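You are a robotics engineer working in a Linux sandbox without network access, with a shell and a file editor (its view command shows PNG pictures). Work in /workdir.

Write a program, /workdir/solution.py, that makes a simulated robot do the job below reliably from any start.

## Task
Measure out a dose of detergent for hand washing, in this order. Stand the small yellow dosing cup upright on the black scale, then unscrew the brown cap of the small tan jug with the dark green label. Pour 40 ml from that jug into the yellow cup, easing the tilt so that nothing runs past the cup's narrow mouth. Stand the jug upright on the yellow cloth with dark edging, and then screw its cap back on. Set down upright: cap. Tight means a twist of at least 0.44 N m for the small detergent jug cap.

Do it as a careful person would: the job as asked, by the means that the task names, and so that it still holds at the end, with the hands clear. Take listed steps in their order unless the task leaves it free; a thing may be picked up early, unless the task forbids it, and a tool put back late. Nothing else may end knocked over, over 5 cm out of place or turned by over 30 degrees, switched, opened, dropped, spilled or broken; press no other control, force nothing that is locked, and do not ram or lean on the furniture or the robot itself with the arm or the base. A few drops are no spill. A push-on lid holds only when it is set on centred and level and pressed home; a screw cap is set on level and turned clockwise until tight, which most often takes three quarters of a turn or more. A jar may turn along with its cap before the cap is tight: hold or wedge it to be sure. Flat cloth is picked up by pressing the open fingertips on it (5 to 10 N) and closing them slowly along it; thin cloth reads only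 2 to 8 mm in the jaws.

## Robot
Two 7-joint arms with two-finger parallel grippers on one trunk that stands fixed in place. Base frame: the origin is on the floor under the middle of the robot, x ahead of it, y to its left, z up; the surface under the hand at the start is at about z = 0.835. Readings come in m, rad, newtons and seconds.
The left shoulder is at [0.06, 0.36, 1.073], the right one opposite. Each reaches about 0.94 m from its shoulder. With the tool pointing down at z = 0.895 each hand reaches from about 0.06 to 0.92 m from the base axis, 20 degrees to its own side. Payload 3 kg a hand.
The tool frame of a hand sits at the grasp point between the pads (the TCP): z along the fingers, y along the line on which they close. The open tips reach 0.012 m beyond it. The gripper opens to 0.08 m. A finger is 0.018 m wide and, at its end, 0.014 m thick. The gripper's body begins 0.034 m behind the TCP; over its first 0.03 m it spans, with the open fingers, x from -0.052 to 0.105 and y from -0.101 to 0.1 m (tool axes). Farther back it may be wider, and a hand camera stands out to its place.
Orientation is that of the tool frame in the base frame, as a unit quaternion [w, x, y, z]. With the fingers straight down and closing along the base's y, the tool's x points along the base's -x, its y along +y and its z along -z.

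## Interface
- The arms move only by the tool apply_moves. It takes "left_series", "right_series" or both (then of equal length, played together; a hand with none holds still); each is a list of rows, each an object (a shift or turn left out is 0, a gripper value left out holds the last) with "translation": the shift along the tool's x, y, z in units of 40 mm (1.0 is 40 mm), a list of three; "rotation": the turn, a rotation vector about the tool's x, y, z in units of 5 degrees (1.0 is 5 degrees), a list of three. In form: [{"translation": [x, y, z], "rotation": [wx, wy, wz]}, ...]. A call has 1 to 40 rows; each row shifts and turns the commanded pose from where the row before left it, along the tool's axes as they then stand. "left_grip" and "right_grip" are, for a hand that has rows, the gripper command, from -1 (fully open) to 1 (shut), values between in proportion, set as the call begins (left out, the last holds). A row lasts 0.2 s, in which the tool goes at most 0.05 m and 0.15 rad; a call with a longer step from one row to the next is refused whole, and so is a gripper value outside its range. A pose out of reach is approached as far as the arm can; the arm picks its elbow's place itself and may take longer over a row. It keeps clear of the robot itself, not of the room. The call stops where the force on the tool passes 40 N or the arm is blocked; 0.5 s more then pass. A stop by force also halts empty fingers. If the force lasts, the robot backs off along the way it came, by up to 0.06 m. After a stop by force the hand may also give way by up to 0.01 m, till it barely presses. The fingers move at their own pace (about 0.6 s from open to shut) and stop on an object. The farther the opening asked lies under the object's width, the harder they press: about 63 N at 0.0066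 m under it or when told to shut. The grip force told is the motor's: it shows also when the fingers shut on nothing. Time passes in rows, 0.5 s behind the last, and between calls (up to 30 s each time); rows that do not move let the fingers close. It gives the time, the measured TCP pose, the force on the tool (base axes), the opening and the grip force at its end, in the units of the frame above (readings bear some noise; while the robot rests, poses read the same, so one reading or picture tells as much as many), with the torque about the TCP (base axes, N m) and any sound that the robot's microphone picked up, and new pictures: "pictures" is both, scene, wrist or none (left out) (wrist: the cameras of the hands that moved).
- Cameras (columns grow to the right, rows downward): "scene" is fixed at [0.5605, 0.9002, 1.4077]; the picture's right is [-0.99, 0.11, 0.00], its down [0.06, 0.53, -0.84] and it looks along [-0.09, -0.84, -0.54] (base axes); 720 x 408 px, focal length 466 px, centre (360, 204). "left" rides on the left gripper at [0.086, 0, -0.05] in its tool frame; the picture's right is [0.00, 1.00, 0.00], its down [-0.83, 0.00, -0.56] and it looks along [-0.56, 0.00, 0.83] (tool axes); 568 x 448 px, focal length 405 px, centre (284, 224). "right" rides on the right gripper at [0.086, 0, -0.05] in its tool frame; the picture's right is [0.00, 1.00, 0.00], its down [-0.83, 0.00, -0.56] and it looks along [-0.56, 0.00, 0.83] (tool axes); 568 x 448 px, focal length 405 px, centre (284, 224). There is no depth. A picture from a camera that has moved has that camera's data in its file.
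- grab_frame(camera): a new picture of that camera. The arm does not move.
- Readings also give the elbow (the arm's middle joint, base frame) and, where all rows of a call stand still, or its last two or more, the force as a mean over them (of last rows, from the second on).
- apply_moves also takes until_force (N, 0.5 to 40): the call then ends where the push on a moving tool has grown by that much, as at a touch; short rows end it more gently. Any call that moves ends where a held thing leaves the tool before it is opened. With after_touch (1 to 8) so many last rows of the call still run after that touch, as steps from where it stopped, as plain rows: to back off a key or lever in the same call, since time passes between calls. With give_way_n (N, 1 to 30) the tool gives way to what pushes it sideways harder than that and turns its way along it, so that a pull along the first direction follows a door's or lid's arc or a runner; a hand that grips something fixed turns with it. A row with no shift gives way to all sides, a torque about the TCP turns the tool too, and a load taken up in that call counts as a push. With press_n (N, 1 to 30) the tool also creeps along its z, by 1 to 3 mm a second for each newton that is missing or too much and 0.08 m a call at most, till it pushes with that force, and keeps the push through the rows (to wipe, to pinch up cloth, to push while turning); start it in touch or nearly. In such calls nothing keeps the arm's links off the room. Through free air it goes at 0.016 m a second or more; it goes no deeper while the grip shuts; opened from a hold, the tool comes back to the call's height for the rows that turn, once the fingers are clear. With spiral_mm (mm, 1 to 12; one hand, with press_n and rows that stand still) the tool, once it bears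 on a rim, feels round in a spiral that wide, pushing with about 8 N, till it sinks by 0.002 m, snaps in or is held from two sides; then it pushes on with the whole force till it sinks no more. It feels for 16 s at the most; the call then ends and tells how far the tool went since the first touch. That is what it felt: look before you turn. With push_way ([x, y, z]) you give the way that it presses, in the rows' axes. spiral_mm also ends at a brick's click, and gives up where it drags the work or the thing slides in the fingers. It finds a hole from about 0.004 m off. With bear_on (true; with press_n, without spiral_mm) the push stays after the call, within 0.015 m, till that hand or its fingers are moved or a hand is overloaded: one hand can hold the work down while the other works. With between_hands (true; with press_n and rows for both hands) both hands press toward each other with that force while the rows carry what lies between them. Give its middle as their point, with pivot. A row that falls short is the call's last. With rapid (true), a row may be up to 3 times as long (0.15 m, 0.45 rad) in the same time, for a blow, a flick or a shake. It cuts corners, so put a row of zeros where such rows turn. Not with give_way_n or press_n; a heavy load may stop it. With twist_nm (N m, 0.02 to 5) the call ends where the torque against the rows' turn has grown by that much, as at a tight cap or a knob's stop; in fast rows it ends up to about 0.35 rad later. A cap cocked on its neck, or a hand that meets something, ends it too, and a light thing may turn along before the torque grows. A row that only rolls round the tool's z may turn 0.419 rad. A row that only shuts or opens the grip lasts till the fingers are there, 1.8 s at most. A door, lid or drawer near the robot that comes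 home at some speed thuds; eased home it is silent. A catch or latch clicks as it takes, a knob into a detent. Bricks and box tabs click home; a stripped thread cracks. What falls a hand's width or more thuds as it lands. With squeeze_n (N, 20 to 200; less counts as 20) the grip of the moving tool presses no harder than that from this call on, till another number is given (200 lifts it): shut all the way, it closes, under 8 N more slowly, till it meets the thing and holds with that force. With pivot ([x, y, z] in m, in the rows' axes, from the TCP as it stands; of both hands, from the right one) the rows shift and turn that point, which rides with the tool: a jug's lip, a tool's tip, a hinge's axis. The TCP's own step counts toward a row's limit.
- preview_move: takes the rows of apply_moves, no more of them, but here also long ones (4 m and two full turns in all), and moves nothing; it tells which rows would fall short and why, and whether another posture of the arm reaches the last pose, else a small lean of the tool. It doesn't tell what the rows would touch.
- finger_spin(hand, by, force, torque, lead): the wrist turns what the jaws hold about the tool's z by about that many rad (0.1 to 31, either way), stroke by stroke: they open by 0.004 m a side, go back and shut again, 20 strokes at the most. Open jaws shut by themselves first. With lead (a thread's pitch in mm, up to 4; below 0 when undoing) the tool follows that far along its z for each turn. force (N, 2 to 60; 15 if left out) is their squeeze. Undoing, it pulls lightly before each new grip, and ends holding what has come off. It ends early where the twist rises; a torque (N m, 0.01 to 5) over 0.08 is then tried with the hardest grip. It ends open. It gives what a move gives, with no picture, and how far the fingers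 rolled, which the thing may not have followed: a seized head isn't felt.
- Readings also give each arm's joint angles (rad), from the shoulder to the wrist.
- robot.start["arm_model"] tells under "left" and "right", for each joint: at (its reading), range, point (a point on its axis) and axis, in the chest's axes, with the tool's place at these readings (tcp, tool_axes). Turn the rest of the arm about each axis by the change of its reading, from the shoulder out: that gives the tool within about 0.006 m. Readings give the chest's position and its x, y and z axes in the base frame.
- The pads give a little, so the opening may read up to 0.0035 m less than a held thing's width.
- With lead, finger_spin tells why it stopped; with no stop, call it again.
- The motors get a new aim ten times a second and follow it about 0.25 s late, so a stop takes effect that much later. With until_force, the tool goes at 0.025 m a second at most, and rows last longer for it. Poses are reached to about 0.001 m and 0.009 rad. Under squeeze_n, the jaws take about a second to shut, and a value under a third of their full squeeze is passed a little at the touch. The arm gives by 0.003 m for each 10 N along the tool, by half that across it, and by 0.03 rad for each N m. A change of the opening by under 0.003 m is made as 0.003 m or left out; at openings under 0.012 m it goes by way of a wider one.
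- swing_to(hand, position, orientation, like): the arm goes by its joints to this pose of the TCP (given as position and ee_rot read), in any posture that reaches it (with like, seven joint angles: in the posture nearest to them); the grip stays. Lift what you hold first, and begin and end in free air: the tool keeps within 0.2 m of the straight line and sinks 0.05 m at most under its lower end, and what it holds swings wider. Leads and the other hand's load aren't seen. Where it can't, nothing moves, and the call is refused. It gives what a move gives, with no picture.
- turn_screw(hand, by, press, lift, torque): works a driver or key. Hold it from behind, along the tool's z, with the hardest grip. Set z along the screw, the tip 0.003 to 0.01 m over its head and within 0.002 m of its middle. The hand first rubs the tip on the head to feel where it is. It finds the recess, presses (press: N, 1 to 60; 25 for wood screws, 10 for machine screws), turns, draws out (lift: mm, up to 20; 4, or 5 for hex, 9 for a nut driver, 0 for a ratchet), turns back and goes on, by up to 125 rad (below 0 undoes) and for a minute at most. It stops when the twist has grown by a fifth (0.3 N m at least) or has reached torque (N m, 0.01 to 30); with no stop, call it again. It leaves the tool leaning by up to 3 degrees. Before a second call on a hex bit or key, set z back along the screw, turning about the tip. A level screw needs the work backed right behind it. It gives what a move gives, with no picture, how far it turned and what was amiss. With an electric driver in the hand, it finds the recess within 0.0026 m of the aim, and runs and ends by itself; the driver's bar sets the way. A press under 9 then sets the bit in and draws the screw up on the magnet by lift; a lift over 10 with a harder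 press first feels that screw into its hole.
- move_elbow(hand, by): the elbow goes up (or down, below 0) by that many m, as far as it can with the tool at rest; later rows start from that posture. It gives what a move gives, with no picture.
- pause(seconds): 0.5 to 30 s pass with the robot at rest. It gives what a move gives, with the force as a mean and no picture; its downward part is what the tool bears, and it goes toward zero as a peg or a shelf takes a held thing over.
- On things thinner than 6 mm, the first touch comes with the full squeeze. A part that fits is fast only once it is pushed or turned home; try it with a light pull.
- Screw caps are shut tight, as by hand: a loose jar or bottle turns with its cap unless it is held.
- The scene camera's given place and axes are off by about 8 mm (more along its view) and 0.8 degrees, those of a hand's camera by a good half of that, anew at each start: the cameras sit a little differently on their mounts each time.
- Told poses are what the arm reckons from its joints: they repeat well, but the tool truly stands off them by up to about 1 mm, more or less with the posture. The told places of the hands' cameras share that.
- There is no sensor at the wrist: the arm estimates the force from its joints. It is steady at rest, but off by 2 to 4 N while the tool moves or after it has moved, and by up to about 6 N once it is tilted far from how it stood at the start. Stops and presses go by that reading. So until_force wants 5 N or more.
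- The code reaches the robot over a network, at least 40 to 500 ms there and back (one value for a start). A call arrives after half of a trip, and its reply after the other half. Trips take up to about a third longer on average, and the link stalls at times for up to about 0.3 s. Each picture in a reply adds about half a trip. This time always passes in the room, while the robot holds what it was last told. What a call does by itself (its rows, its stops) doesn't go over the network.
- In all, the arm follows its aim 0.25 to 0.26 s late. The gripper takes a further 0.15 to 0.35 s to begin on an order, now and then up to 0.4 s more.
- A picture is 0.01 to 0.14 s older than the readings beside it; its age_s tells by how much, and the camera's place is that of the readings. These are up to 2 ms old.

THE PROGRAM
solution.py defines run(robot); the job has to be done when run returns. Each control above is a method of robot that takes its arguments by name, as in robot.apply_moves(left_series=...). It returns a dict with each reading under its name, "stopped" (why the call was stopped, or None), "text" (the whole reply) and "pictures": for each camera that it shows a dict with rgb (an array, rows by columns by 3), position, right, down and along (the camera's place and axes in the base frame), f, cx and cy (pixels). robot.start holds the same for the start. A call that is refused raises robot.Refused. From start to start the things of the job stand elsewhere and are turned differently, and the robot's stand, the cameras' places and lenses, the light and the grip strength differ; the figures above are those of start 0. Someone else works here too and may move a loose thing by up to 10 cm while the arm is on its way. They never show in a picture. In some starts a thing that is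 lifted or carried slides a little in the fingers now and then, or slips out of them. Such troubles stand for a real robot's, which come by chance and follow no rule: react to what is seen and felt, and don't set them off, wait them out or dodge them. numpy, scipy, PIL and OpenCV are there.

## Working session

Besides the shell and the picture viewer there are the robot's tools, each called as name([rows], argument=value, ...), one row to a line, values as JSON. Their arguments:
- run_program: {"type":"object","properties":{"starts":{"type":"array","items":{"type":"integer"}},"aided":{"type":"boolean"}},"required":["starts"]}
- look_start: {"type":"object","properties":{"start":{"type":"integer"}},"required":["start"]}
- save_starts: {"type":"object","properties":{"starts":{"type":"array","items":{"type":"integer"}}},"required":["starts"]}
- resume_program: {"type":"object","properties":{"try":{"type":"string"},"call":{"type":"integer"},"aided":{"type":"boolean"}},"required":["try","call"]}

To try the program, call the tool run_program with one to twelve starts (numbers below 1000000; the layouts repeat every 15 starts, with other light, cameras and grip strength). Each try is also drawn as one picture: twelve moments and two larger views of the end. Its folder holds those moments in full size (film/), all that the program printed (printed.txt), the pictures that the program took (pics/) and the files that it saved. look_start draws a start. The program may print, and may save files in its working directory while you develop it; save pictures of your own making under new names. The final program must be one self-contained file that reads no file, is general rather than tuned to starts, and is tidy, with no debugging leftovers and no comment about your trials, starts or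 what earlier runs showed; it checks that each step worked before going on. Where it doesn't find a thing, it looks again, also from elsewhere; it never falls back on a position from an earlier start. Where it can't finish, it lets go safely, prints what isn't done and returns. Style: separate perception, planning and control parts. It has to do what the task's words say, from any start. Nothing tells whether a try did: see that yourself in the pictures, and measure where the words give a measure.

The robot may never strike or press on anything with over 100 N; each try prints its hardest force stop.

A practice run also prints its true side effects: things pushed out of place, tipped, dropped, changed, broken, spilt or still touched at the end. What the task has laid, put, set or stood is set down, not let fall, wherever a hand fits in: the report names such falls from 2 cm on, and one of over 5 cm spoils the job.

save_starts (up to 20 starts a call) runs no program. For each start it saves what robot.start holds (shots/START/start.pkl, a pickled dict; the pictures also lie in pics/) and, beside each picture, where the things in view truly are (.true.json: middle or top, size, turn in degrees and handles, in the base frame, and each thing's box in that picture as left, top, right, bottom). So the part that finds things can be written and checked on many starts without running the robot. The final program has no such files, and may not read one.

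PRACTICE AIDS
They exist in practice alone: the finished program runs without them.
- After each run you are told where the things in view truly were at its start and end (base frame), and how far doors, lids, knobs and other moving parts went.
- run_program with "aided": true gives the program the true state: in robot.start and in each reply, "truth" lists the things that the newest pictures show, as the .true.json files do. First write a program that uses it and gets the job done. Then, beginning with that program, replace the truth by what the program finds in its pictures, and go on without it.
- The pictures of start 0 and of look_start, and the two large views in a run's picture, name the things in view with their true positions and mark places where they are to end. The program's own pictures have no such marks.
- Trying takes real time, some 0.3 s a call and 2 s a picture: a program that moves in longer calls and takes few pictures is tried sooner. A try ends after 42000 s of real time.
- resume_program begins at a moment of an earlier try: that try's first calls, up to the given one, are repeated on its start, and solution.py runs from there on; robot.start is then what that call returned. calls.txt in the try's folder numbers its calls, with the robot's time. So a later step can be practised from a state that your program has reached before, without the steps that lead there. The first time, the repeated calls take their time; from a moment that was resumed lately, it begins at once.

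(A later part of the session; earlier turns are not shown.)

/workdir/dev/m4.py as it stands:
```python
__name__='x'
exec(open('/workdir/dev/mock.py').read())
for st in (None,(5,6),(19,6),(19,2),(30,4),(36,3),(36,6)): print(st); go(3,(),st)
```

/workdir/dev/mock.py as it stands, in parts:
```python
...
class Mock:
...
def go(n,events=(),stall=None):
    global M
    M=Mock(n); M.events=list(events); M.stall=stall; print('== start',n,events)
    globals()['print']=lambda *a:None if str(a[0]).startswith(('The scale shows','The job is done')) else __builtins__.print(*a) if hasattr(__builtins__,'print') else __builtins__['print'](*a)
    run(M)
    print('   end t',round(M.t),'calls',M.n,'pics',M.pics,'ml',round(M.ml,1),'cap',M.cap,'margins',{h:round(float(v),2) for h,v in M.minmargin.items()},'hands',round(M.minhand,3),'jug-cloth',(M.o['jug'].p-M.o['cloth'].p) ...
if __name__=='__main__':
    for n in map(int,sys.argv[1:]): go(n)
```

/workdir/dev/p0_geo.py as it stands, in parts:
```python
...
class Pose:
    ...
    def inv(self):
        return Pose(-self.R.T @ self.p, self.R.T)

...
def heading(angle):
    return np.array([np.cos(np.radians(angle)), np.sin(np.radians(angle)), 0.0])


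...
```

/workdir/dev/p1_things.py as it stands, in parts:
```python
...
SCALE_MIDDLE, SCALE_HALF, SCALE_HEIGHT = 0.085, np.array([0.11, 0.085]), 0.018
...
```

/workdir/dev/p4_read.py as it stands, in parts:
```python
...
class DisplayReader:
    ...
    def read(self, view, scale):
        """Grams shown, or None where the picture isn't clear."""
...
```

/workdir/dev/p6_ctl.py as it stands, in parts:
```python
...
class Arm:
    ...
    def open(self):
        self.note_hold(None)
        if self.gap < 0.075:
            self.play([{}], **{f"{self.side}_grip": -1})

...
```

```bash
cd /workdir/dev; cat > m5.py <<'E'
# m5.py first count : random troubles in the mock
import sys
args=sys.argv[1:]; sys.argv=sys.argv[:1]
exec(open('/workdir/dev/mock.py').read().replace("if __name__=='__main__'","if 0"))
_rest=Mock.rest
def rest(s,n,lean=None,shift=(0,0),yaw=None):
    p0=s.o[n]; rng=s.rng; sh=np.array(shift,float)
    for k in range(60):
        s.o[n]=p0; _rest(s,n,lean,sh,yaw); q=s.o[n].p; sc=s.o['scale'].inv()(q)
        if not np.any(shift) and lean is None: return
        edge=np.max(np.abs(sc[:2]-[SCALE_MIDDLE,0])-SCALE_HALF)
        ok=-0.03<sc[0]<0.2 and q[1]>s.o['cloth'].p[1]-0.1 and abs(edge)>(0.07 if n=='jug' else 0.035) and all(np.linalg.norm((q-s.o[m].p)[:2])>0.1 for m in('cup','jug','cap') if m!=n and not({m,n}=={'jug','cap'} and s.cap!='off') and not any(x and x[0]==m for x in s.held.values()))
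        if ok or n=='jug' and not np.any(shift): return
        sh=np.array(shift)+rng.normal(0,0.004*(k+1),2)
Mock.rest=rest
def case(i):
    r=np.random.default_rng(i); k=r.integers(10); d=lambda m:tuple(np.round(heading(r.uniform(0,360))[:2]*r.uniform(0.01,m),3).tolist()); yaw=int(r.integers(360))
    if k<2: ev=('slip','cup',int(r.integers(3,25)),int(r.choice([0,86,86,180])),d(0.06),yaw)
    elif k<6: ev=('slip','cap',int(r.integers(2,150)),int(r.choice([0,97,97,97,180])),d(0.2),yaw)
    elif k<7: ev=('slip','jug',int(r.integers(3,110)),0)
    else:
        n=str(r.choice(['cup','jug','jug','cap','cloth'])); ev=('move',n,int(r.integers(*{'cup':(9,14),'jug':(17,34),'cap':(45,135),'cloth':(10,130)}[n])),d(0.1))
    return int(r.integers(15)),[ev]
for i in (range(int(args[0]),int(args[0])+int(args[1])) if args[0]!='-' else map(int,args[1:])):
    print('#',i,end=' ')
    try: go(*case(i))
    except Exception as e: print('CRASH',traceback.format_exc()[-600:])
E
(timeout 560 python3 m5.py 0 30 > /tmp/a.txt 2>&1 &) ; timeout 560 python3 m5.py 100 30 > /tmp/b.txt 2>&1; sleep 10; cat /tmp/a.txt /tmp/b.txt | sed -e 's/calls.*ml/ml/' -e 's/margins.*hands/hands/' | cut -c1-190
```

```text
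# 0 == start 2 [('move', 'jug', 21, (0.011, 0.003))]
   EVENT move jug [0.49 0.2  0.84] ['locate:55', 'seek:45', 'search:38']
   end t 415 ml 38.9 cap tight hands 0.024 jug-cloth [-0.015 -0.001  0.012] cup [0. 0. 0.] 0
Traceback (most recent call last):
  File "/workdir/dev/m5.py", line 25, in <module>
    print('#',i,end=' ')
    ~~~~~^^^^^^^^^^^^^^^
TypeError: go.<locals>.<lambda>() got an unexpected keyword argument 'end'
# 100 == start 8 [('move', 'cup', 11, (-0.003, 0.013))]
   EVENT move cup [0.49 0.27 0.84] ['survey:344']
   end t 417 ml 38.9 cap tight hands 0.024 jug-cloth [-0.015 -0.001  0.012] cup [0. 0. 0.] 0
Traceback (most recent call last):
  File "/workdir/dev/m5.py", line 25, in <module>
    print('#',i,end=' ')
    ~~~~~^^^^^^^^^^^^^^^
TypeError: go.<locals>.<lambda>() got an unexpected keyword argument 'end'
```

```bash
cd /workdir/dev; sed -i "s/print('#',i,end=' ')/sys.stdout.write('# %d '%i); sys.stdout.flush()/; s/'cup':(9,14),'jug':(17,34)/'cup':(12,16),'jug':(19,34)/" m5.py
(timeout 560 python3 m5.py 1 30 > /tmp/a.txt 2>&1 &) ; timeout 560 python3 m5.py 101 30 > /tmp/b.txt 2>&1; sleep 10; cat > flt.py <<'E'
import sys,re
t=''.join(open(f).read() for f in sys.argv[1:]); n=0
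for b in t.split('# ')[1:]:
    n+=1; bad=any(w in b for w in('MOCK','Not done','CRASH')) or b.count('Trouble')>1
    if bad: print('# '+'\n'.join(l[:200] for l in re.sub(r'calls.*ml|margins.*hands','',b).strip().split('\n')))
print(n,'cases')
E
python3 flt.py /tmp/a.txt /tmp/b.txt
```

```text
# 1 == start 3 [('slip', 'cap', 113, 180, (0.117, 0.15), 184)]
   EVENT slip cap [0.68 0.13 0.88] 180 ['jug_onto_cloth:404', 'look_at_neck:85']
Trouble: the cap slipped out of the right hand
   MOCK dropped cap 0.001 lean 115 ['set_cap_aside:373', 'stand:151', 'set_down:140']
   end t 618  38.9 cap tight  0.024 jug-cloth [-0.015 -0.001  0.012] cup [-0.  0.  0.] 0
# 6 == start 6 [('slip', 'cap', 78, 97, (-0.055, 0.059), 193)]
   EVENT slip cap [0.55 0.17 0.86] 97 ['set_cap_aside:373', 'stand:151', 'set_down:133']
Trouble: the cap slipped out of the right hand
   MOCK dropped cap 0.001 lean 10 ['set_cap_aside:373', 'stand:151', 'set_down:140']
   end t 449  38.9 cap tight  0.024 jug-cloth [-0.015 -0.001  0.012] cup [0. 0. 0.] 0
# 12 == start 14 [('slip', 'jug', 107, 0)]
   EVENT slip jug [0.46 0.65 0.84] 0 ['pour:387', 'tilt_to:219']
Trouble: the jug slipped out of the left hand
   MOCK hand hits jug 0.003 ['recover:445']
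   MOCK jug hits scale ['pour:382', 'lift_jug_aside:209', 'hold_jug:193']
   MOCK jug hits scale ['pour:382', 'lift_jug_aside:212', 'carry_jug:206']
   end t 462  38.9 cap tight  0.024 jug-cloth [-0.015 -0.001  0.012] cup [0. 0. 0.] 0
# 14 == start 5 [('slip', 'cup', 17, 86, (-0.016, -0.051), 299)]
   EVENT slip cup [0.52 0.42 0.88] 86 ['cup_onto_scale:358', 'stand:151', 'set_down:137']
Trouble: the cup slipped out of the left hand
   MOCK dropped cup 0.0 lean 86 ['cup_onto_scale:358', 'stand:151', 'set_down:140']
   end t 484  38.9 cap tight  0.024 jug-cloth [-0.015 -0.001  0.012] cup [ 0. -0.  0.] 0
# 16 == start 0 [('slip', 'cap', 123, 97, (0.063, 0.042), 204)]
   EVENT slip cap [0.63 0.03 0.87] 97 ['jug_onto_cloth:404', 'look_at_neck:85']
Trouble: the cap slipped out of the right hand
   MOCK hands near 0.013 ['recover:445']
   MOCK dropped cap 0.001 lean 10 ['set_cap_aside:373', 'stand:151', 'set_down:140']
   end t 542  38.9 cap tight  0.013 jug-cloth [-0.015 -0.001  0.012] cup [-0.  0.  0.] 0
# 18 == start 14 [('move', 'jug', 29, (-0.003, 0.017))]
   EVENT move jug [0.48 0.27 0.84] ['unscrew:363', 'hold_jug:190', 'bring_jug_to:173']
   MOCK STRETCHED right [0.48 0.27 1.14] 0.025 ['unscrew:364', 'look_at_neck:85']
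   end t 415  38.9 cap tight  0.024 jug-cloth [-0.015 -0.001  0.012] cup [0. 0. 0.] 0
# 19 == start 6 [('slip', 'cap', 54, 180, (-0.003, 0.021), 151)]
   EVENT slip cap [ 0.59 -0.12  0.88] 180 ['unscrew:366', 'take_cap_off:314']
Trouble: the cap slipped out of the right hand
   MOCK dropped cap 0.001 lean 106 ['set_cap_aside:373', 'stand:151', 'set_down:140']
   end t 556  38.9 cap tight  0.024 jug-cloth [-0.015 -0.001  0.012] cup [0. 0. 0.] 0
# 21 == start 4 [('slip', 'cap', 59, 97, (-0.007, -0.026), 281)]
   EVENT slip cap [ 0.51 -0.07  0.86] 97 ['set_cap_aside:373', 'stand:151', 'set_down:133']
Trouble: the cap slipped out of the right hand
   MOCK dropped cap 0.0 lean 97 ['set_cap_aside:373', 'stand:151', 'set_down:140']
   end t 549  38.9 cap tight  0.024 jug-cloth [-0.015 -0.001  0.012] cup [-0.  0.  0.] 0
# 23 == start 1 [('slip', 'cup', 12, 86, (0.011, 0.011), 249)]
   EVENT slip cup [0.51 0.33 0.86] 86 ['cup_onto_scale:358', 'stand:151', 'set_down:135']
Trouble: the cup slipped out of the left hand
   MOCK dropped cup 0.0 lean 86 ['cup_onto_scale:358', 'stand:151', 'set_down:140']
   end t 480  38.9 cap tight  0.024 jug-cloth [-0.015 -0.001  0.012] cup [ 0. -0.  0.] 0
# 24 == start 6 [('slip', 'cap', 113, 97, (-0.095, -0.048), 118)]
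   EVENT slip cap [ 0.5  -0.03  0.87] 97 ['jug_onto_cloth:401', 'carry_jug:204']
Trouble: the cap slipped out of the right hand
   MOCK dropped cap 0.0 lean 97 ['set_cap_aside:373', 'stand:151', 'set_down:140']
   end t 524  38.9 cap tight  0.024 jug-cloth [-0.015 -0.001  0.012] cup [0. 0. 0.] 0
# 25 == start 2 [('slip', 'cap', 128, 0, (0.017, 0.078), 57)]
   EVENT slip cap [0.49 0.08 1.01] 0 ['jug_onto_cloth:404', 'look_at_neck:85']
Trouble: the cap slipped out of the right hand
   MOCK hands near 0.017 ['recover:445']
Trouble: the cap wasn't found
Trouble: the cap wasn't found
Trouble: the cap wasn't found
Trouble: the cap wasn't found
Not done: stand the jug on the cloth; screw the cap back on; check the result.
   end t 622  38.9 cap loose  0.006 jug-cloth [-0.071  0.6    0.   ] cup [0. 0. 0.] 0
# 29 == start 8 [('move', 'jug', 26, (-0.034, -0.004))]
   EVENT move jug [0.48 0.14 0.84] ['unscrew:363', 'hold_jug:190', 'bring_jug_to:166']
   MOCK hand hits cap 0.004 ['unscrew:363', 'hold_jug:190', 'bring_jug_to:166']
Trouble: the left jaws shut to 0 mm, which isn't the jug
   end t 439  38.9 cap tight  0.024 jug-cloth [-0.015 -0.001  0.012] cup [-0.  0.  0.] 0
# 101 == start 9 [('slip', 'cap', 105, 97, (0.027, -0.119), 339)]
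   EVENT slip cap [ 0.59 -0.01  0.86] 97 ['jug_onto_cloth:401', 'carry_jug:204']
Trouble: the cap slipped out of the right hand
   MOCK dropped cap 0.0 lean 97 ['set_cap_aside:373', 'stand:151', 'set_down:140']
   end t 551  38.9 cap tight  0.024 jug-cloth [-0.015 -0.001  0.012] cup [0. 0. 0.] 0
# 102 == start 1 [('slip', 'cap', 82, 97, (0.03, -0.059), 57)]
   EVENT slip cap [0.55 0.08 0.86] 97 ['set_cap_aside:373', 'stand:151', 'set_down:133']
Trouble: the cap slipped out of the right hand
   MOCK dropped cap 0.0 lean 97 ['set_cap_aside:373', 'stand:151', 'set_down:140']
   end t 494  38.9 cap tight  0.024 jug-cloth [-0.015 -0.001  0.012] cup [0. 0. 0.] 0
# 109 == start 0 [('slip', 'cap', 50, 180, (0.0, -0.073), 195)]
   EVENT slip cap [ 0.62 -0.11  0.88] 180 ['unscrew:366', 'take_cap_off:314']
Trouble: the cap slipped out of the right hand
   MOCK dropped cap 0.001 lean 124 ['set_cap_aside:373', 'stand:151', 'set_down:140']
   end t 570  38.9 cap tight  0.024 jug-cloth [-0.015 -0.001  0.012] cup [-0.  0.  0.] 0
# 110 == start 0 [('slip', 'cap', 95, 97, (-0.025, -0.103), 334)]
   EVENT slip cap [0.53 0.02 0.87] 97 ['jug_onto_cloth:401', 'carry_jug:204']
Trouble: the cap slipped out of the right hand
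   MOCK dropped cap 0.0 lean 97 ['set_cap_aside:373', 'stand:151', 'set_down:140']
   end t 541  38.9 cap tight  0.024 jug-cloth [-0.015 -0.001  0.012] cup [-0.  0.  0.] 0
# 115 == start 9 [('slip', 'jug', 28, 0)]
   EVENT slip jug [0.46 0.26 0.84] 0 ['set_cap_aside:372', 'lift_jug_aside:212', 'carry_jug:206']
Trouble: the jug slipped out of the left hand
   MOCK hand in scale ['set_cap_aside:372', 'lift_jug_aside:209', 'hold_jug:193']
   end t 444  38.9 cap tight  0.024 jug-cloth [-0.015 -0.001  0.012] cup [0. 0. 0.] 0
# 116 == start 3 [('slip', 'cap', 76, 180, (0.184, -0.051), 62)]
   EVENT slip cap [0.62 0.2  0.88] 180 ['set_cap_aside:373', 'stand:151', 'set_down:133']
Trouble: the cap slipped out of the right hand
   MOCK dropped cap 0.001 lean 115 ['set_cap_aside:373', 'stand:151', 'set_down:140']
   end t 523  38.9 cap tight  0.024 jug-cloth [-0.015 -0.001  0.012] cup [-0.  0.  0.] 0
# 118 == start 10 [('slip', 'cap', 96, 180, (-0.009, 0.05), 335)]
   EVENT slip cap [0.55 0.24 0.88] 180 ['jug_onto_cloth:401', 'carry_jug:204']
Trouble: the cap slipped out of the right hand
   MOCK dropped cap 0.001 lean 115 ['set_cap_aside:373', 'stand:151', 'set_down:140']
   end t 557  38.9 cap tight  0.024 jug-cloth [-0.015 -0.001  0.012] cup [0. 0. 0.] 0
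# 119 == start 4 [('slip', 'cap', 89, 97, (0.016, -0.034), 344)]
   EVENT slip cap [0.52 0.13 0.86] 97 ['jug_onto_cloth:399', 'fetch:125']
Trouble: the right jaws shut to 0 mm, which isn't the cap
   MOCK hand hits cap 0.001 ['recover:445']
   MOCK dropped cap 0.0 lean 97 ['set_cap_aside:373', 'stand:151', 'set_down:140']
   end t 522  38.9 cap tight  0.024 jug-cloth [-0.015 -0.001  0.012] cup [-0.  0.  0.] 0
# 121 == start 6 [('slip', 'cap', 58, 97, (0.054, -0.107), 227)]
   EVENT slip cap [ 0.46 -0.08  0.86] 97 ['set_cap_aside:373', 'stand:151', 'set_down:133']
Trouble: the cap slipped out of the right hand
   MOCK dropped cap 0.0 lean 97 ['set_cap_aside:373', 'stand:151', 'set_down:140']
   end t 475  38.9 cap tight  0.024 jug-cloth [-0.015 -0.001  0.012] cup [0. 0. 0.] 0
# 123 == start 5 [('slip', 'cup', 16, 0, (0.004, 0.019), 245)]
   EVENT slip cup [0.55 0.47 0.85] 0 ['cup_onto_scale:358', 'stand:151', 'set_down:137']
Trouble: the cup slipped out of the left hand
   MOCK hand hits cup 0.002 ['recover:445']
   end t 413  38.9 cap tight  0.024 jug-cloth [-0.015 -0.001  0.012] cup [0.004 0.019 0.   ] 0
# 125 == start 7 [('slip', 'cap', 17, 97, (-0.034, 0.028), 306)]
   EVENT slip cap [0.44 0.23 0.86] 97 ['unscrew:366', 'take_cap_off:314']
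Trouble: the cap slipped out of the right hand
   MOCK jug hits cap 0.001 ['set_cap_aside:372', 'lift_jug_aside:212', 'carry_jug:206']
   MOCK dropped cap 0.001 lean 10 ['set_cap_aside:373', 'stand:151', 'set_down:140']
   end t 439  38.9 cap tight  0.024 jug-cloth [-0.015 -0.001  0.012] cup [0. 0. 0.] 0
# 126 == start 0 [('slip', 'cap', 15, 180, (0.179, 0.079), 2)]
   EVENT slip cap [0.64 0.21 0.88] 180 ['unscrew:366', 'take_cap_off:314']
Trouble: the cap slipped out of the right hand
   MOCK dropped cap 0.001 lean 124 ['set_cap_aside:373', 'stand:151', 'set_down:140']
   end t 568  38.9 cap tight  0.024 jug-cloth [-0.015 -0.001  0.012] cup [-0.  0.  0.] 0
# 127 == start 10 [('slip', 'cap', 91, 97, (-0.056, 0.174), 22)]
   EVENT slip cap [0.5  0.37 0.86] 97 ['jug_onto_cloth:401', 'carry_jug:204']
Trouble: the cap slipped out of the right hand
   MOCK hand in scale ['set_cap_aside:373', 'stand:150', 'fetch:125']
   MOCK hand hits cup 0.005 ['set_cap_aside:373', 'stand:150', 'fetch:125']
   MOCK hand in scale ['set_cap_aside:373', 'stand:151', 'set_down:135']
   MOCK dropped cap 0.0 lean 97 ['set_cap_aside:373', 'stand:151', 'set_down:140']
   end t 559  38.9 cap tight  0.024 jug-cloth [-0.015 -0.001  0.012] cup [0. 0. 0.] 0
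# 129 == start 5 [('slip', 'cap', 29, 97, (0.144, -0.107), 138)]
   EVENT slip cap [ 0.62 -0.03  0.87] 97 ['unscrew:366', 'take_cap_off:314']
Trouble: the cap slipped out of the right hand
   MOCK dropped cap 0.001 lean 10 ['set_cap_aside:373', 'stand:151', 'set_down:140']
   end t 441  38.9 cap tight  0.024 jug-cloth [-0.015 -0.001  0.012] cup [0. 0. 0.] 0
60 cases
```

```bash
cd /workdir/dev; ls -la; wc -l p*.py; cat build.sh
```

```text
total 396
drwxr-xr-x 2 agent agent  4096 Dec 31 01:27 .
drwxr-xr-x 8 agent agent  4096 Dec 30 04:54 ..
-rwxr-xr-x 1 agent agent   202 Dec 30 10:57 build.sh
-rw-r--r-- 1 agent agent   807 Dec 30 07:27 c1.py
-rw-r--r-- 1 agent agent  3442 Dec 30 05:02 cal.py
-rw-r--r-- 1 agent agent  3262 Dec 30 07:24 ds.py
-rw-r--r-- 1 agent agent  1133 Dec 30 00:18 e1.py
-rw-r--r-- 1 agent agent  3161 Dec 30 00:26 e2.py
-rw-r--r-- 1 agent agent  1273 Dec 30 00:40 e3.py
-rw-r--r-- 1 agent agent   770 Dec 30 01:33 e4.py
-rw-r--r-- 1 agent agent  2005 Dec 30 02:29 e5.py
-rw-r--r-- 1 agent agent   563 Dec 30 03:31 e6.py
-rw-r--r-- 1 agent agent   559 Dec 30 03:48 e7.py
-rw-r--r-- 1 agent agent  1143 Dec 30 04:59 e8.py
-rw-r--r-- 1 agent agent  2566 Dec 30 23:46 e9.py
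-rw-r--r-- 1 agent agent  1299 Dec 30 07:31 ev1.py
-rw-r--r-- 1 agent agent   518 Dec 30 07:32 ev2.py
-rw-r--r-- 1 agent agent   951 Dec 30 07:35 ev3.py
-rw-r--r-- 1 agent agent  1221 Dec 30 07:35 ev4.py
-rw-r--r-- 1 agent agent  1462 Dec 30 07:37 ev5.py
-rw-r--r-- 1 agent agent   625 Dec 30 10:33 ev6.py
-rw-r--r-- 1 agent agent   311 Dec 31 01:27 flt.py
-rw-r--r-- 1 agent agent  1697 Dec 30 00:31 geo.py
-rw-r--r-- 1 agent agent  1928 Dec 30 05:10 glyph.py
-rw-r--r-- 1 agent agent   774 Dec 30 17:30 glyph2.py
-rw-r--r-- 1 agent agent  1801 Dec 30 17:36 glyph3.py
-rw-r--r-- 1 agent agent  4230 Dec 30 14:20 hook.py
-rw-r--r-- 1 agent agent   833 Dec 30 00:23 k1.py
-rw-r--r-- 1 agent agent  1252 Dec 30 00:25 k2.py
-rw-r--r-- 1 agent agent   780 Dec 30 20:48 k3.py
-rw-r--r-- 1 agent agent  1689 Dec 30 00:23 kin.py
-rw-r--r-- 1 agent agent   871 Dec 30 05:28 lg.py
-rw-r--r-- 1 agent agent  3897 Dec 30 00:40 lib0.py
-rw-r--r-- 1 agent agent   815 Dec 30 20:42 m2.py
-rw-r--r-- 1 agent agent  1342 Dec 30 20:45 m3.py
-rw-r--r-- 1 agent agent   137 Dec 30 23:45 m4.py
-rw-r--r-- 1 agent agent  1807 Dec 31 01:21 m5.py
-rw-r--r-- 1 agent agent 11310 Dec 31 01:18 mock.py
-rw-r--r-- 1 agent agent   747 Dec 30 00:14 mont.py
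-rw-r--r-- 1 agent agent  9060 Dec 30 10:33 old_p5.txt
-rw-r--r-- 1 agent agent 21008 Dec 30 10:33 old_p6.txt
-rw-r--r-- 1 agent agent  3852 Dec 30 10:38 p0_geo.py
-rw-r--r-- 1 agent agent  5764 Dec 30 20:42 p1_things.py
-rw-r--r-- 1 agent agent  7775 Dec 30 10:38 p2_view.py
-rw-r--r-- 1 agent agent  9963 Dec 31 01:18 p3_find.py
-rw-r--r-- 1 agent agent  6151 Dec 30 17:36 p4_read.py
-rw-r--r-- 1 agent agent 17882 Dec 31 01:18 p5_plan.py
-rw-r--r-- 1 agent agent  7868 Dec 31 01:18 p6_ctl.py
-rw-r--r-- 1 agent agent 21422 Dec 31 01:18 p7_job.py
-rw-r--r-- 1 agent agent   149 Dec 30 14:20 rd.py
-rw-r--r-- 1 agent agent  1706 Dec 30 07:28 shape.py
-rw-r--r-- 1 agent agent  3189 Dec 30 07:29 shape2.py
-rw-r--r-- 1 agent agent   312 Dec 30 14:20 sub.py
-rw-r--r-- 1 agent agent  1207 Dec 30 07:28 t1.py
-rw-r--r-- 1 agent agent   582 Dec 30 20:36 t10.py
-rw-r--r-- 1 agent agent   543 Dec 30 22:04 t11.py
-rw-r--r-- 1 agent agent   303 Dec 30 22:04 t12.py
-rw-r--r-- 1 agent agent   507 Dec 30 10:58 t2.py
-rw-r--r-- 1 agent agent  1272 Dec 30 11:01 t3.py
-rw-r--r-- 1 agent agent   556 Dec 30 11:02 t4.py
-rw-r--r-- 1 agent agent   548 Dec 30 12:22 t5.py
-rw-r--r-- 1 agent agent   542 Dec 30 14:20 t6.py
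-rw-r--r-- 1 agent agent   889 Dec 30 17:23 t7.py
-rw-r--r-- 1 agent agent  1040 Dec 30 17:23 t8.py
-rw-r--r-- 1 agent agent   751 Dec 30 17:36 t9.py
-rw-r--r-- 1 agent agent  1176 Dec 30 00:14 tab.py
-rw-r--r-- 1 agent agent   720 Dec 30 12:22 v1.py
-rw-r--r-- 1 agent agent  1327 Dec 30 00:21 viz.py
-rw-r--r-- 1 agent agent  1545 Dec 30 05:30 w1.py
-rw-r--r-- 1 agent agent  1482 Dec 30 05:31 w2.py
-rw-r--r-- 1 agent agent  1580 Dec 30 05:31 w3.py
-rw-r--r-- 1 agent agent   493 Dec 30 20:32 x1.py
-rw-r--r-- 1 agent agent  1565 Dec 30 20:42 x2.py
  122 p0_geo.py
  120 p1_things.py
  158 p2_view.py
  185 p3_find.py
   79 p4_read.py
  367 p5_plan.py
  178 p6_ctl.py
  495 p7_job.py
 1704 total
#!/bin/bash
# build.sh [log|final] [extra file]
cd /workdir; cat dev/p[0-9]_*.py > solution.py
case $1 in log) cat dev/hook.py $2 >> solution.py;; esac
python3 -c "import solution" && wc -l solution.py
```

```bash
cd /workdir/dev; cat p7_job.py
```

```text
DOSE_ML, DOSE_SLACK_ML, GRAMS_PER_ML = 40, 3, 1.05
CAP_TWIST = 0.6  # N m, a safe way past tight
THREAD_MM = 3
ATTEMPTS, MOST_POURS = 5, 40


class Job:
    """The steps of the job. Each looks at how things stand, so it can be begun again after a trouble."""

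    def __init__(self, robot):
        self.left, self.right = Arm(robot, "left"), Arm(robot, "right")
        self.scale = Thing("scale", SCALE_LOOK)
        self.jug = Thing("jug", SHUT_JUG_LOOK, SHUT_JUG_GRIP)
        self.cup = Thing("cup", CUP_LOOK, CUP_GRIP, side_lean=86)
        self.cap = Thing("cap", CAP_LOOK, CAP_GRIP, side_lean=97)
        self.cloth = None
        self.reader = DisplayReader()
        self.dosing, self.tilt = None, 0

    # ------------------------------------------------------------------------ looking

    def room_for(self, thing):
        things = [self.jug, self.cup] + [self.cap] * (not self.cap_is_on)
        return Room(self.scale.pose, self.cloth, [other for other in things if other is not thing and other.located])

    def make_way_for(self, arm):
        """Park the other hand, unless it holds the jug."""
        other = self.right if arm is self.left else self.left
        if other.held is not self.jug:
            other.park()

    def search(self, arm, name, last, finder):
        """Look about the place where a thing was last, then along the counter. Gives the find and the pictures."""
        self.make_way_for(arm)
        for place in ([last.p, last.p] if last else []) + SEARCH_PLACES[arm.side]:
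            views = [arm.look_from(pose) for pose in looks_around(arm.side, place, bool(arm.held))]
            found = finder(views, place, 0.2)
            if found:
                return found, views
        raise Trouble(f"the {name} wasn't found")

    def seek(self, arm, thing):
        thing.pose, views = self.search(arm, thing.name, thing.pose, lambda views, *area: find(views, thing, *area))
        thing.located = True
        return views

    def seek_cloth(self):
        self.cloth, _ = self.search(self.right, "cloth", self.cloth, find_cloth)

    def locate(self, arm, thing):
        """Make sure that a thing's pose is known; the scale is checked in the same pictures as the cup."""
        if not thing.located:
            views = self.seek(arm, thing)
            if thing is self.cup and views[1].shows(self.scale.pose(PAN_AT), 80) and not self.recognise(views, self.scale):
                self.seek(arm, self.scale)
        if thing is self.jug and thing.pose.lean > 20:
            raise Trouble("the jug doesn't stand upright")

    @staticmethod
    def recognise(views, thing, spread=None):
        """Make a thing's pose exact; gives whether it is seen about where it should be."""
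        seen = confirm(views, thing.look, thing.pose, level_spread(thing, thing.pose) if spread is None else spread)
        thing.pose, thing.located = seen or thing.pose, seen is not None
        return thing.located

    def close_in(self, arm, thing, plan):
        """Go toward a grip and keep looking at the thing on the way. Gives the last stretch, for the thing as it then lies."""
        for _ in range(4):
            self.locate(arm, thing)
            hovers, stretch = ([thing.pose.inv() @ pose for pose in poses] for poses in plan())
            for hover in hovers:
                (arm.travel if hover is hovers[0] else arm.move)(thing.pose @ hover)
                if not self.recognise([arm.look()], thing):
                    break
            else:
                return [thing.pose @ pose for pose in stretch]
            arm.withdraw()
        raise Trouble(f"the {thing.name} couldn't be made out from near by")

    def look_at_neck(self):
        """Make the jug's pose exact, and that of the cap if it sits on the neck."""
        jug, cap = self.jug, self.cap
        views = [self.right.look_from(on_axis(jug.pose, SHUT_JUG_GRIP.z + height, azimuth)) for height, azimuth in ((0.11, 65), (0.08, 5))]
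        on_neck = None if cap.holder else confirm(views, CAP_LOOK, jug.pose @ Pose(CAP_SEAT * UP), SITS_ON_NECK)
        cap.located = bool(cap.holder or on_neck)
        if on_neck:
            cap.pose = on_neck
            for view in views:
                view.cover(CAP, on_neck)
        seen = confirm(views, OPEN_JUG_LOOK, jug.pose, STANDS_LEANING)
        if seen is None:
            self.release_jug()
            raise Trouble("the jug isn't where the left hand should hold it")
        jug.pose = seen
        self.note_cap(on_neck is not None)

    @property
    def cap_is_on(self):
        return self.jug.look is SHUT_JUG_LOOK

    def note_cap(self, is_on):
        self.jug.look, self.jug.grip = (SHUT_JUG_LOOK, SHUT_JUG_GRIP) if is_on else (OPEN_JUG_LOOK, OPEN_JUG_GRIP)

    def cap_sits_within(self, height):
        """Whether the cap was seen level on the neck, at most this far above its seat."""
        on_jug = self.jug.pose.inv() @ self.cap.pose
        return on_jug.p[2] < CAP_SEAT + height and on_jug.lean < 8

    # ------------------------------------------------------------------------ handling the cup and the cap

    def hand_for(self, thing, usual):
        """The usual hand, unless the other gets at the thing much better. If it holds the jug, it sets that down."""
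        room = self.room_for(thing)
        arm = min((self.left, self.right), key=lambda arm: plan_pick(thing, arm.side, room)[1] + 4 * (arm is not usual))
        if arm.held:
            arm.put_down()
            self.jug.located = False
        return arm

    def fetch(self, arm, thing):
        self.make_way_for(arm)
        way = self.close_in(arm, thing, lambda: approach_along(plan_pick(thing, arm.side, self.room_for(thing))[0]))
        arm.take(thing, way, thing.grip)

    def set_down(self, arm, place):
        thing, room = arm.held, self.room_for(arm.held)
        put = plan_put(thing, place, arm.side, room)
        level = max(arm.pose.p[2], put.p[2]) + 0.018
        across = [within_reach(arm.side, pose.at_height(level)) for pose in (arm.pose, put)]
        if room.is_open_between(*across):
            arm.move(*across, put.raised(0.018), pace=CARRY)
        else:
            arm.travel(put.raised(0.018))
        if abs(tool_angles(put)[1] - 90) < 25:
            arm.lower(put, force=5)
        else:
            arm.ease_to(put.raised(0.001))
        arm.withdraw()
        thing.located = False

    def stand(self, arm, thing, place):
        """Stand the cup or the cap upright on the place that a function gives, from wherever and however it lies."""
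        for _ in range(5):
            if not thing.holder:
                self.locate(arm, thing)
                if stands_at(thing.pose, place()):
                    return
                self.fetch(self.hand_for(thing, arm) if thing is self.cap else arm, thing)
            self.set_down(thing.holder, place())
        raise Trouble(f"the {thing.name} wouldn't stay upright in its place")

    # ------------------------------------------------------------------------ handling the jug

    def jug_stands_at(self, place):
        return stands_at(self.jug.pose, place, 0.02) and abs(wrap(self.jug.pose.yaw - place.yaw)) < 8

    def bring_jug_to(self, place):
        """Carry and turn the jug by its top, in as many goes as the wrist needs."""
        left, jug = self.left, self.jug
        for _ in range(4):
            if self.jug_stands_at(place):
                return
            self.make_way_for(left)
            left.take(jug, self.close_in(left, jug, lambda: approach_along(plan_top_grip(jug, place, self.room_for(jug)))), jug.grip)
            azimuth = tool_angles(left.pose)[0]
            swing = jug_swing(azimuth, jug.pose, place)
            turning = [on_axis(place, jug.grip.z, azimuth + share * swing) for share in (0, 0.5, 1)]
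            level = max(left.pose.p[2], turning[0].p[2]) + 0.036
            left.move(left.pose.at_height(level), turning[0].at_height(level), *(pose.raised(0.02) for pose in turning[1:]), pace=CARRY)
            left.lower(turning[-1], force=7)
            left.withdraw()
            jug.pose = standing(jug.pose.p, place.p[2], jug.pose.yaw)
        raise Trouble("the jug couldn't be turned into place")

    def hold_jug(self, place=None):
        """Have the jug in the left hand by its flanks: at this place, or else wherever the hand can get at them."""
        left, jug = self.left, self.jug

        def is_ready():
            return self.jug_stands_at(place) if place else flanks_are_open(jug.pose, self.room_for(jug))

        for _ in range(4):
            if left.grip is FLANK_GRIP:
                return
            self.make_way_for(left)
            self.locate(left, jug)
            if not is_ready():
                self.bring_jug_to(place or opening_place(self.scale.pose, self.cloth))
            way = self.close_in(left, jug, lambda: approach_flanks(jug.pose))
            if is_ready():
                left.take(jug, way, FLANK_GRIP)
        raise Trouble("the jug didn't stay where it could be held")

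    def release_jug(self):
        self.make_way_for(self.left)
        self.left.withdraw()
        self.jug.located = False

    def carry_jug(self, goal, height):
        """Carry the jug by its flanks till it hangs this far above a goal."""
        if self.right.held:
            self.right.travel(cap_aside(self.cloth))
        route = [*jug_route(self.jug.pose, goal, self.cup.pose), goal.raised(height)]
        self.left.move(*(pose @ self.jug.in_holder.inv() for pose in route), pace=BRIMFUL)

    def lift_jug_aside(self):
        self.hold_jug()
        place = waiting_place(self.scale.pose)
        if self.jug.pose.gap(place.raised(0.018))[0] > 0.01:
            self.carry_jug(place, 0.018)

    def tilt_to(self, *tilts):
        """Go through tilts. They go on from the goal of the last call, so that small steps add up."""
        left = self.left
        poses = [pouring_tool(tilt, self.cup.pose, self.scale.pose, self.jug.in_holder) for tilt in tilt_steps([self.tilt, *tilts])]
        start, self.tilt = left.goal if self.tilt and left.pose.gap(left.goal)[0] < 0.008 else left.pose, tilts[-1]
        stopped = left.follow(poses, TILTING, start)
        if stopped or left.pose.gap(left.goal)[0] > 0.008:
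            self.tilt = self.jug.pose.lean
            raise Trouble(f"the jug didn't follow its tilt. {stopped}")

    # ------------------------------------------------------------------------ pouring

    def take_up_watch(self):
        """Put the right camera where it reads the scale."""
        for pose in watching_poses(self.scale.pose):
            with suppress(FellShort):
                self.right.travel(pose.shifted([-0.02, -0.1, 0]))
                self.right.move(pose)
            if self.reader.read(self.right.look(), self.scale.pose) is not None:
                return
        self.scale.located = self.cup.located = False
        raise Trouble("the display can't be read")

    def weigh(self):
        """The weight once it has stopped rising, and the last picture."""
        last = None
        for _ in range(8):
            view = self.right.look()
            weight = self.reader.read(view, self.scale.pose)
            if None not in (weight, last) and last - weight in (0, 1):
                return weight, view
            last = weight
            self.left.wait(1.5)
        raise Trouble("the display doesn't come to rest")

    def aim_holds(self, view):
        """Whether the cup stands where it did and the jug sits in the jaws as it did; if it has slid, that is noted."""
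        cup = confirm([view], CUP_LOOK, self.cup.pose, STANDS_ROUND)
        if cup is None or cup.apart(self.cup.pose) > 0.012:
            self.cup.located = False
            raise Trouble("the cup isn't seen where it was put")
        jug = confirm([view], OPEN_JUG_LOOK, self.jug.pose, IN_JAWS, self.left.pose)
        if jug is None or np.linalg.norm(jug(POUR_POINT) - self.jug.pose(POUR_POINT)) < 0.007 and jug.gap(self.jug.pose)[1] < 2.5:
            return True
        self.jug.pose = jug
        return False

    def pour_stream(self):
        """Ease the tilt up till the dose is near or something is amiss, then tilt back till the stream stops."""
        dosing = self.dosing
        dosing.fall_back()
        while dosing.wants_stream:
            self.tilt_to(dosing.next_tilt())
            view = self.right.look()
            weight = self.reader.read(view, self.scale.pose)
            if not dosing.is_plausible(weight):
                break
            dosing.note(weight)
            if dosing.wants_stream and not self.aim_holds(view):
                break
        self.tilt_to(dosing.rest_tilt)

    def pour_dose(self):
        """Pour by stream and by dips, and weigh after each."""
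        weight, view = self.weigh()
        dosing = self.dosing = self.dosing or Dosing(DOSE_ML * GRAMS_PER_ML, weight)
        dosing.note(weight, at_rest=True)
        for _ in range(MOST_POURS):
            if dosing.is_over:
                return
            if not self.aim_holds(view):
                dosing.fall_back()
            if dosing.wants_stream:
                self.pour_stream()
                weight, view = self.weigh()
                dosing.note(weight, at_rest=True)
            else:
                self.tilt_to(*dosing.next_dip())
                weight, view = self.weigh()
                dosing.note_dip(weight)
        raise Trouble("the pour doesn't get on")

    # ------------------------------------------------------------------------ handling the cap on the neck

    def grip_cap_on_neck(self):
        crown = Pose(self.cap.pose(CAP_GRIP.z * UP), self.jug.pose.R)
        self.right.shut_on("cap", approach_along(on_axis(crown, 0, 5))[1], SHUT_JUG_GRIP)

    def take_cap_off(self):
        right, cap = self.right, self.cap
        self.grip_cap_on_neck()
        if not any("come off" in right.spin(-9, torque=1.5, lead_mm=-THREAD_MM) for _ in range(3)):
            raise Trouble("the cap didn't come off")
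        cap.pose = right.pose @ Pose(CAP_GRIP.z * UP, tool_axes(0))
        right.note_hold(cap, CAP_GRIP)
        right.play([{}], right_grip=1, squeeze_n=CAP_GRIP.squeeze)
        if not right.ease_to(backed_off(right.pose, 0.025), force=12):
            right.withdraw()
            raise Trouble("the cap still hangs on the neck")
        self.note_cap(False)
        right.travel(cap_aside(self.cloth))

    def set_cap_on_neck(self):
        right, cap = self.right, self.cap
        self.look_at_neck()
        right.move(on_axis(self.jug.pose, NECK_TOP + 0.015, 5, cap.in_holder), within=0.002)
        right.lower(on_axis(self.jug.pose, CAP_SEAT + 0.004, 5, cap.in_holder))
        if not self.cap_sits_within(0.007):
            right.play([{}] * 3, press_n=8, spiral_mm=6, push_way=(-cap.in_holder.R[:, 2]).tolist())
        self.leave_cap_on_neck()

    def tighten_cap(self):
        self.grip_cap_on_neck()
        self.right.play([{}] * 3, press_n=8)
        if not any("rose to the torque" in self.right.spin(12, CAP_TWIST, THREAD_MM) for _ in range(3)):
            raise Trouble("the cap doesn't get tight")
        self.leave_cap_on_neck()

    def leave_cap_on_neck(self):
        self.right.withdraw()
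        self.look_at_neck()
        if not self.cap_is_on:
            raise Trouble("the cap isn't seen on the neck")

    # ------------------------------------------------------------------------ the steps

    def survey(self):
        views = []
        for arm in (self.right, self.left):
            self.make_way_for(arm)
            own = [arm.look_from(camera_at(*spot)) for spot in OVERVIEW[arm.side]]
            arm.camera.calibrate(own)
            views += own
        for thing in (self.scale, self.jug, self.cup):
            thing.pose = find(views, thing, *WORKSPACE)
            thing.located = thing.pose is not None
            if not thing.located:
                self.seek(self.left, thing)
        self.cloth = find_cloth(views, *WORKSPACE)
        if self.cloth is None:
            self.seek_cloth()

    def cup_onto_scale(self):
        self.make_way_for(self.left)
        self.stand(self.left, self.cup, lambda: Pose(self.scale.pose(PAN_AT)))

    def unscrew(self):
        if self.right.held:
            return
        self.hold_jug(opening_place(self.scale.pose, self.cloth))
        self.look_at_neck()
        if self.cap_is_on:
            self.take_cap_off()
        elif self.cap.pose is None:
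            self.note_cap(True)
            raise Trouble("the cap isn't seen on the jug")

    def set_cap_aside(self):
        self.lift_jug_aside()
        self.stand(self.right, self.cap, lambda: cap_place(self.scale.pose, self.cloth))
        self.lift_jug_aside()

    def pour(self):
        for thing in (self.scale, self.cup):
            self.locate(self.right, thing)
        if not stands_at(self.cup.pose, Pose(self.scale.pose(PAN_AT))):
            self.left.put_down()
            self.cup_onto_scale()
        self.lift_jug_aside()
        self.left.command("move_elbow", hand="left", by=0.15)
        self.tilt_to(Dosing.FIRST_TILT)
        self.take_up_watch()
        self.pour_dose()
        self.tilt_to(0)
        self.dosing.note(self.weigh()[0], at_rest=True)
        if self.dosing.poured < (DOSE_ML - DOSE_SLACK_ML) * GRAMS_PER_ML:
            raise Trouble(f"only {self.dosing.poured} g have come out")

    def jug_onto_cloth(self):
        """The cap is picked up first, since the jug would leave the hand no room for that."""
        left, right, jug = self.left, self.right, self.jug
        self.lift_jug_aside()
        self.seek_cloth()
        if not right.held:
            self.set_cap_aside()
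            self.fetch(right, self.cap)
        place = resting_place(self.cloth)
        self.carry_jug(place, 0.018)
        left.lower(place @ jug.in_holder.inv(), force=7)
        left.open()
        self.look_at_neck()
        left.take(jug, [jug.pose @ SIDE_GRIP], FLANK_GRIP)
        if not self.jug_stands_at(place):
            raise Trouble("the jug didn't stand upright on the cloth")

    def screw_cap_on(self):
        place = resting_place(self.cloth)
        if not self.right.held and self.jug_stands_at(place):
            self.hold_jug(place)
            self.look_at_neck()
        if not self.cap_is_on:
            if not (self.right.held and self.left.held and self.jug_stands_at(place)):
                self.jug_onto_cloth()
            self.set_cap_on_neck()
        if self.cap_sits_within(0.008):
            self.tighten_cap()
            if self.cap_sits_within(0.004):
                return
        self.take_cap_off()
        raise Trouble("the cap sat askew")

    def check_result(self):
        """See with free hands that jug and cup stand as they should, and put them right if they don't."""
        self.release_jug()
        self.locate(self.left, self.jug)
        self.bring_jug_to(resting_place(self.cloth))
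        self.cup.located = False
        self.cup_onto_scale()

    # ------------------------------------------------------------------------ troubles

    def recover(self):
        """Bring the hands to a state from which any step can begin."""
        if self.left.grip is FLANK_GRIP and self.tilt:
            self.tilt_to(0)
        self.tilt = 0
        if self.left.held is self.jug and self.left.grip is not FLANK_GRIP:
            self.left.put_down()
            self.jug.located = False
        for arm in (self.right, self.left):
            if not arm.held:
                arm.withdraw()

    def attempt(self, step):
        """Do a step, with new tries after troubles; gives whether it is done."""
        for count in range(ATTEMPTS):
            try:
                if count:
                    self.recover()
                step()
                return True
            except Trouble as trouble:
                print(f"Trouble: {trouble}")
        return False

    def let_go(self):
        """Set down whatever is still held, and take the hands away."""
        with suppress(Trouble):
            self.recover()
            self.make_way_for(self.left)
        for arm in (self.left, self.right):
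            with suppress(Trouble):
                if arm.held is self.cap:
                    self.set_down(arm, cap_place(self.scale.pose, self.cloth))
            with suppress(Trouble):
                arm.put_down()
                arm.park()


def run(robot):
    job = Job(robot)
    to_do = {
        "find the things": job.survey,
        "stand the cup on the scale": job.cup_onto_scale,
        "unscrew the cap": job.unscrew,
        "set the cap down upright": job.set_cap_aside,
        f"pour {DOSE_ML} ml": job.pour,
        "stand the jug on the cloth": job.jug_onto_cloth,
        "screw the cap back on": job.screw_cap_on,
        "check the result": job.check_result,
    }
    for name, step in list(to_do.items()):
        if not job.attempt(step):
            break
        del to_do[name]
    job.let_go()
    if job.dosing:
        poured = job.dosing.poured / GRAMS_PER_ML
        print(f"The scale shows {job.dosing.poured} g more than with the empty cup: {poured:.1f} ml.")
        if poured > DOSE_ML + DOSE_SLACK_ML:
            to_do[f"keep the dose to {DOSE_ML} ml"] = None
    print("Not done: " + "; ".join(to_do) + "." if to_do else "The job is done.")
```

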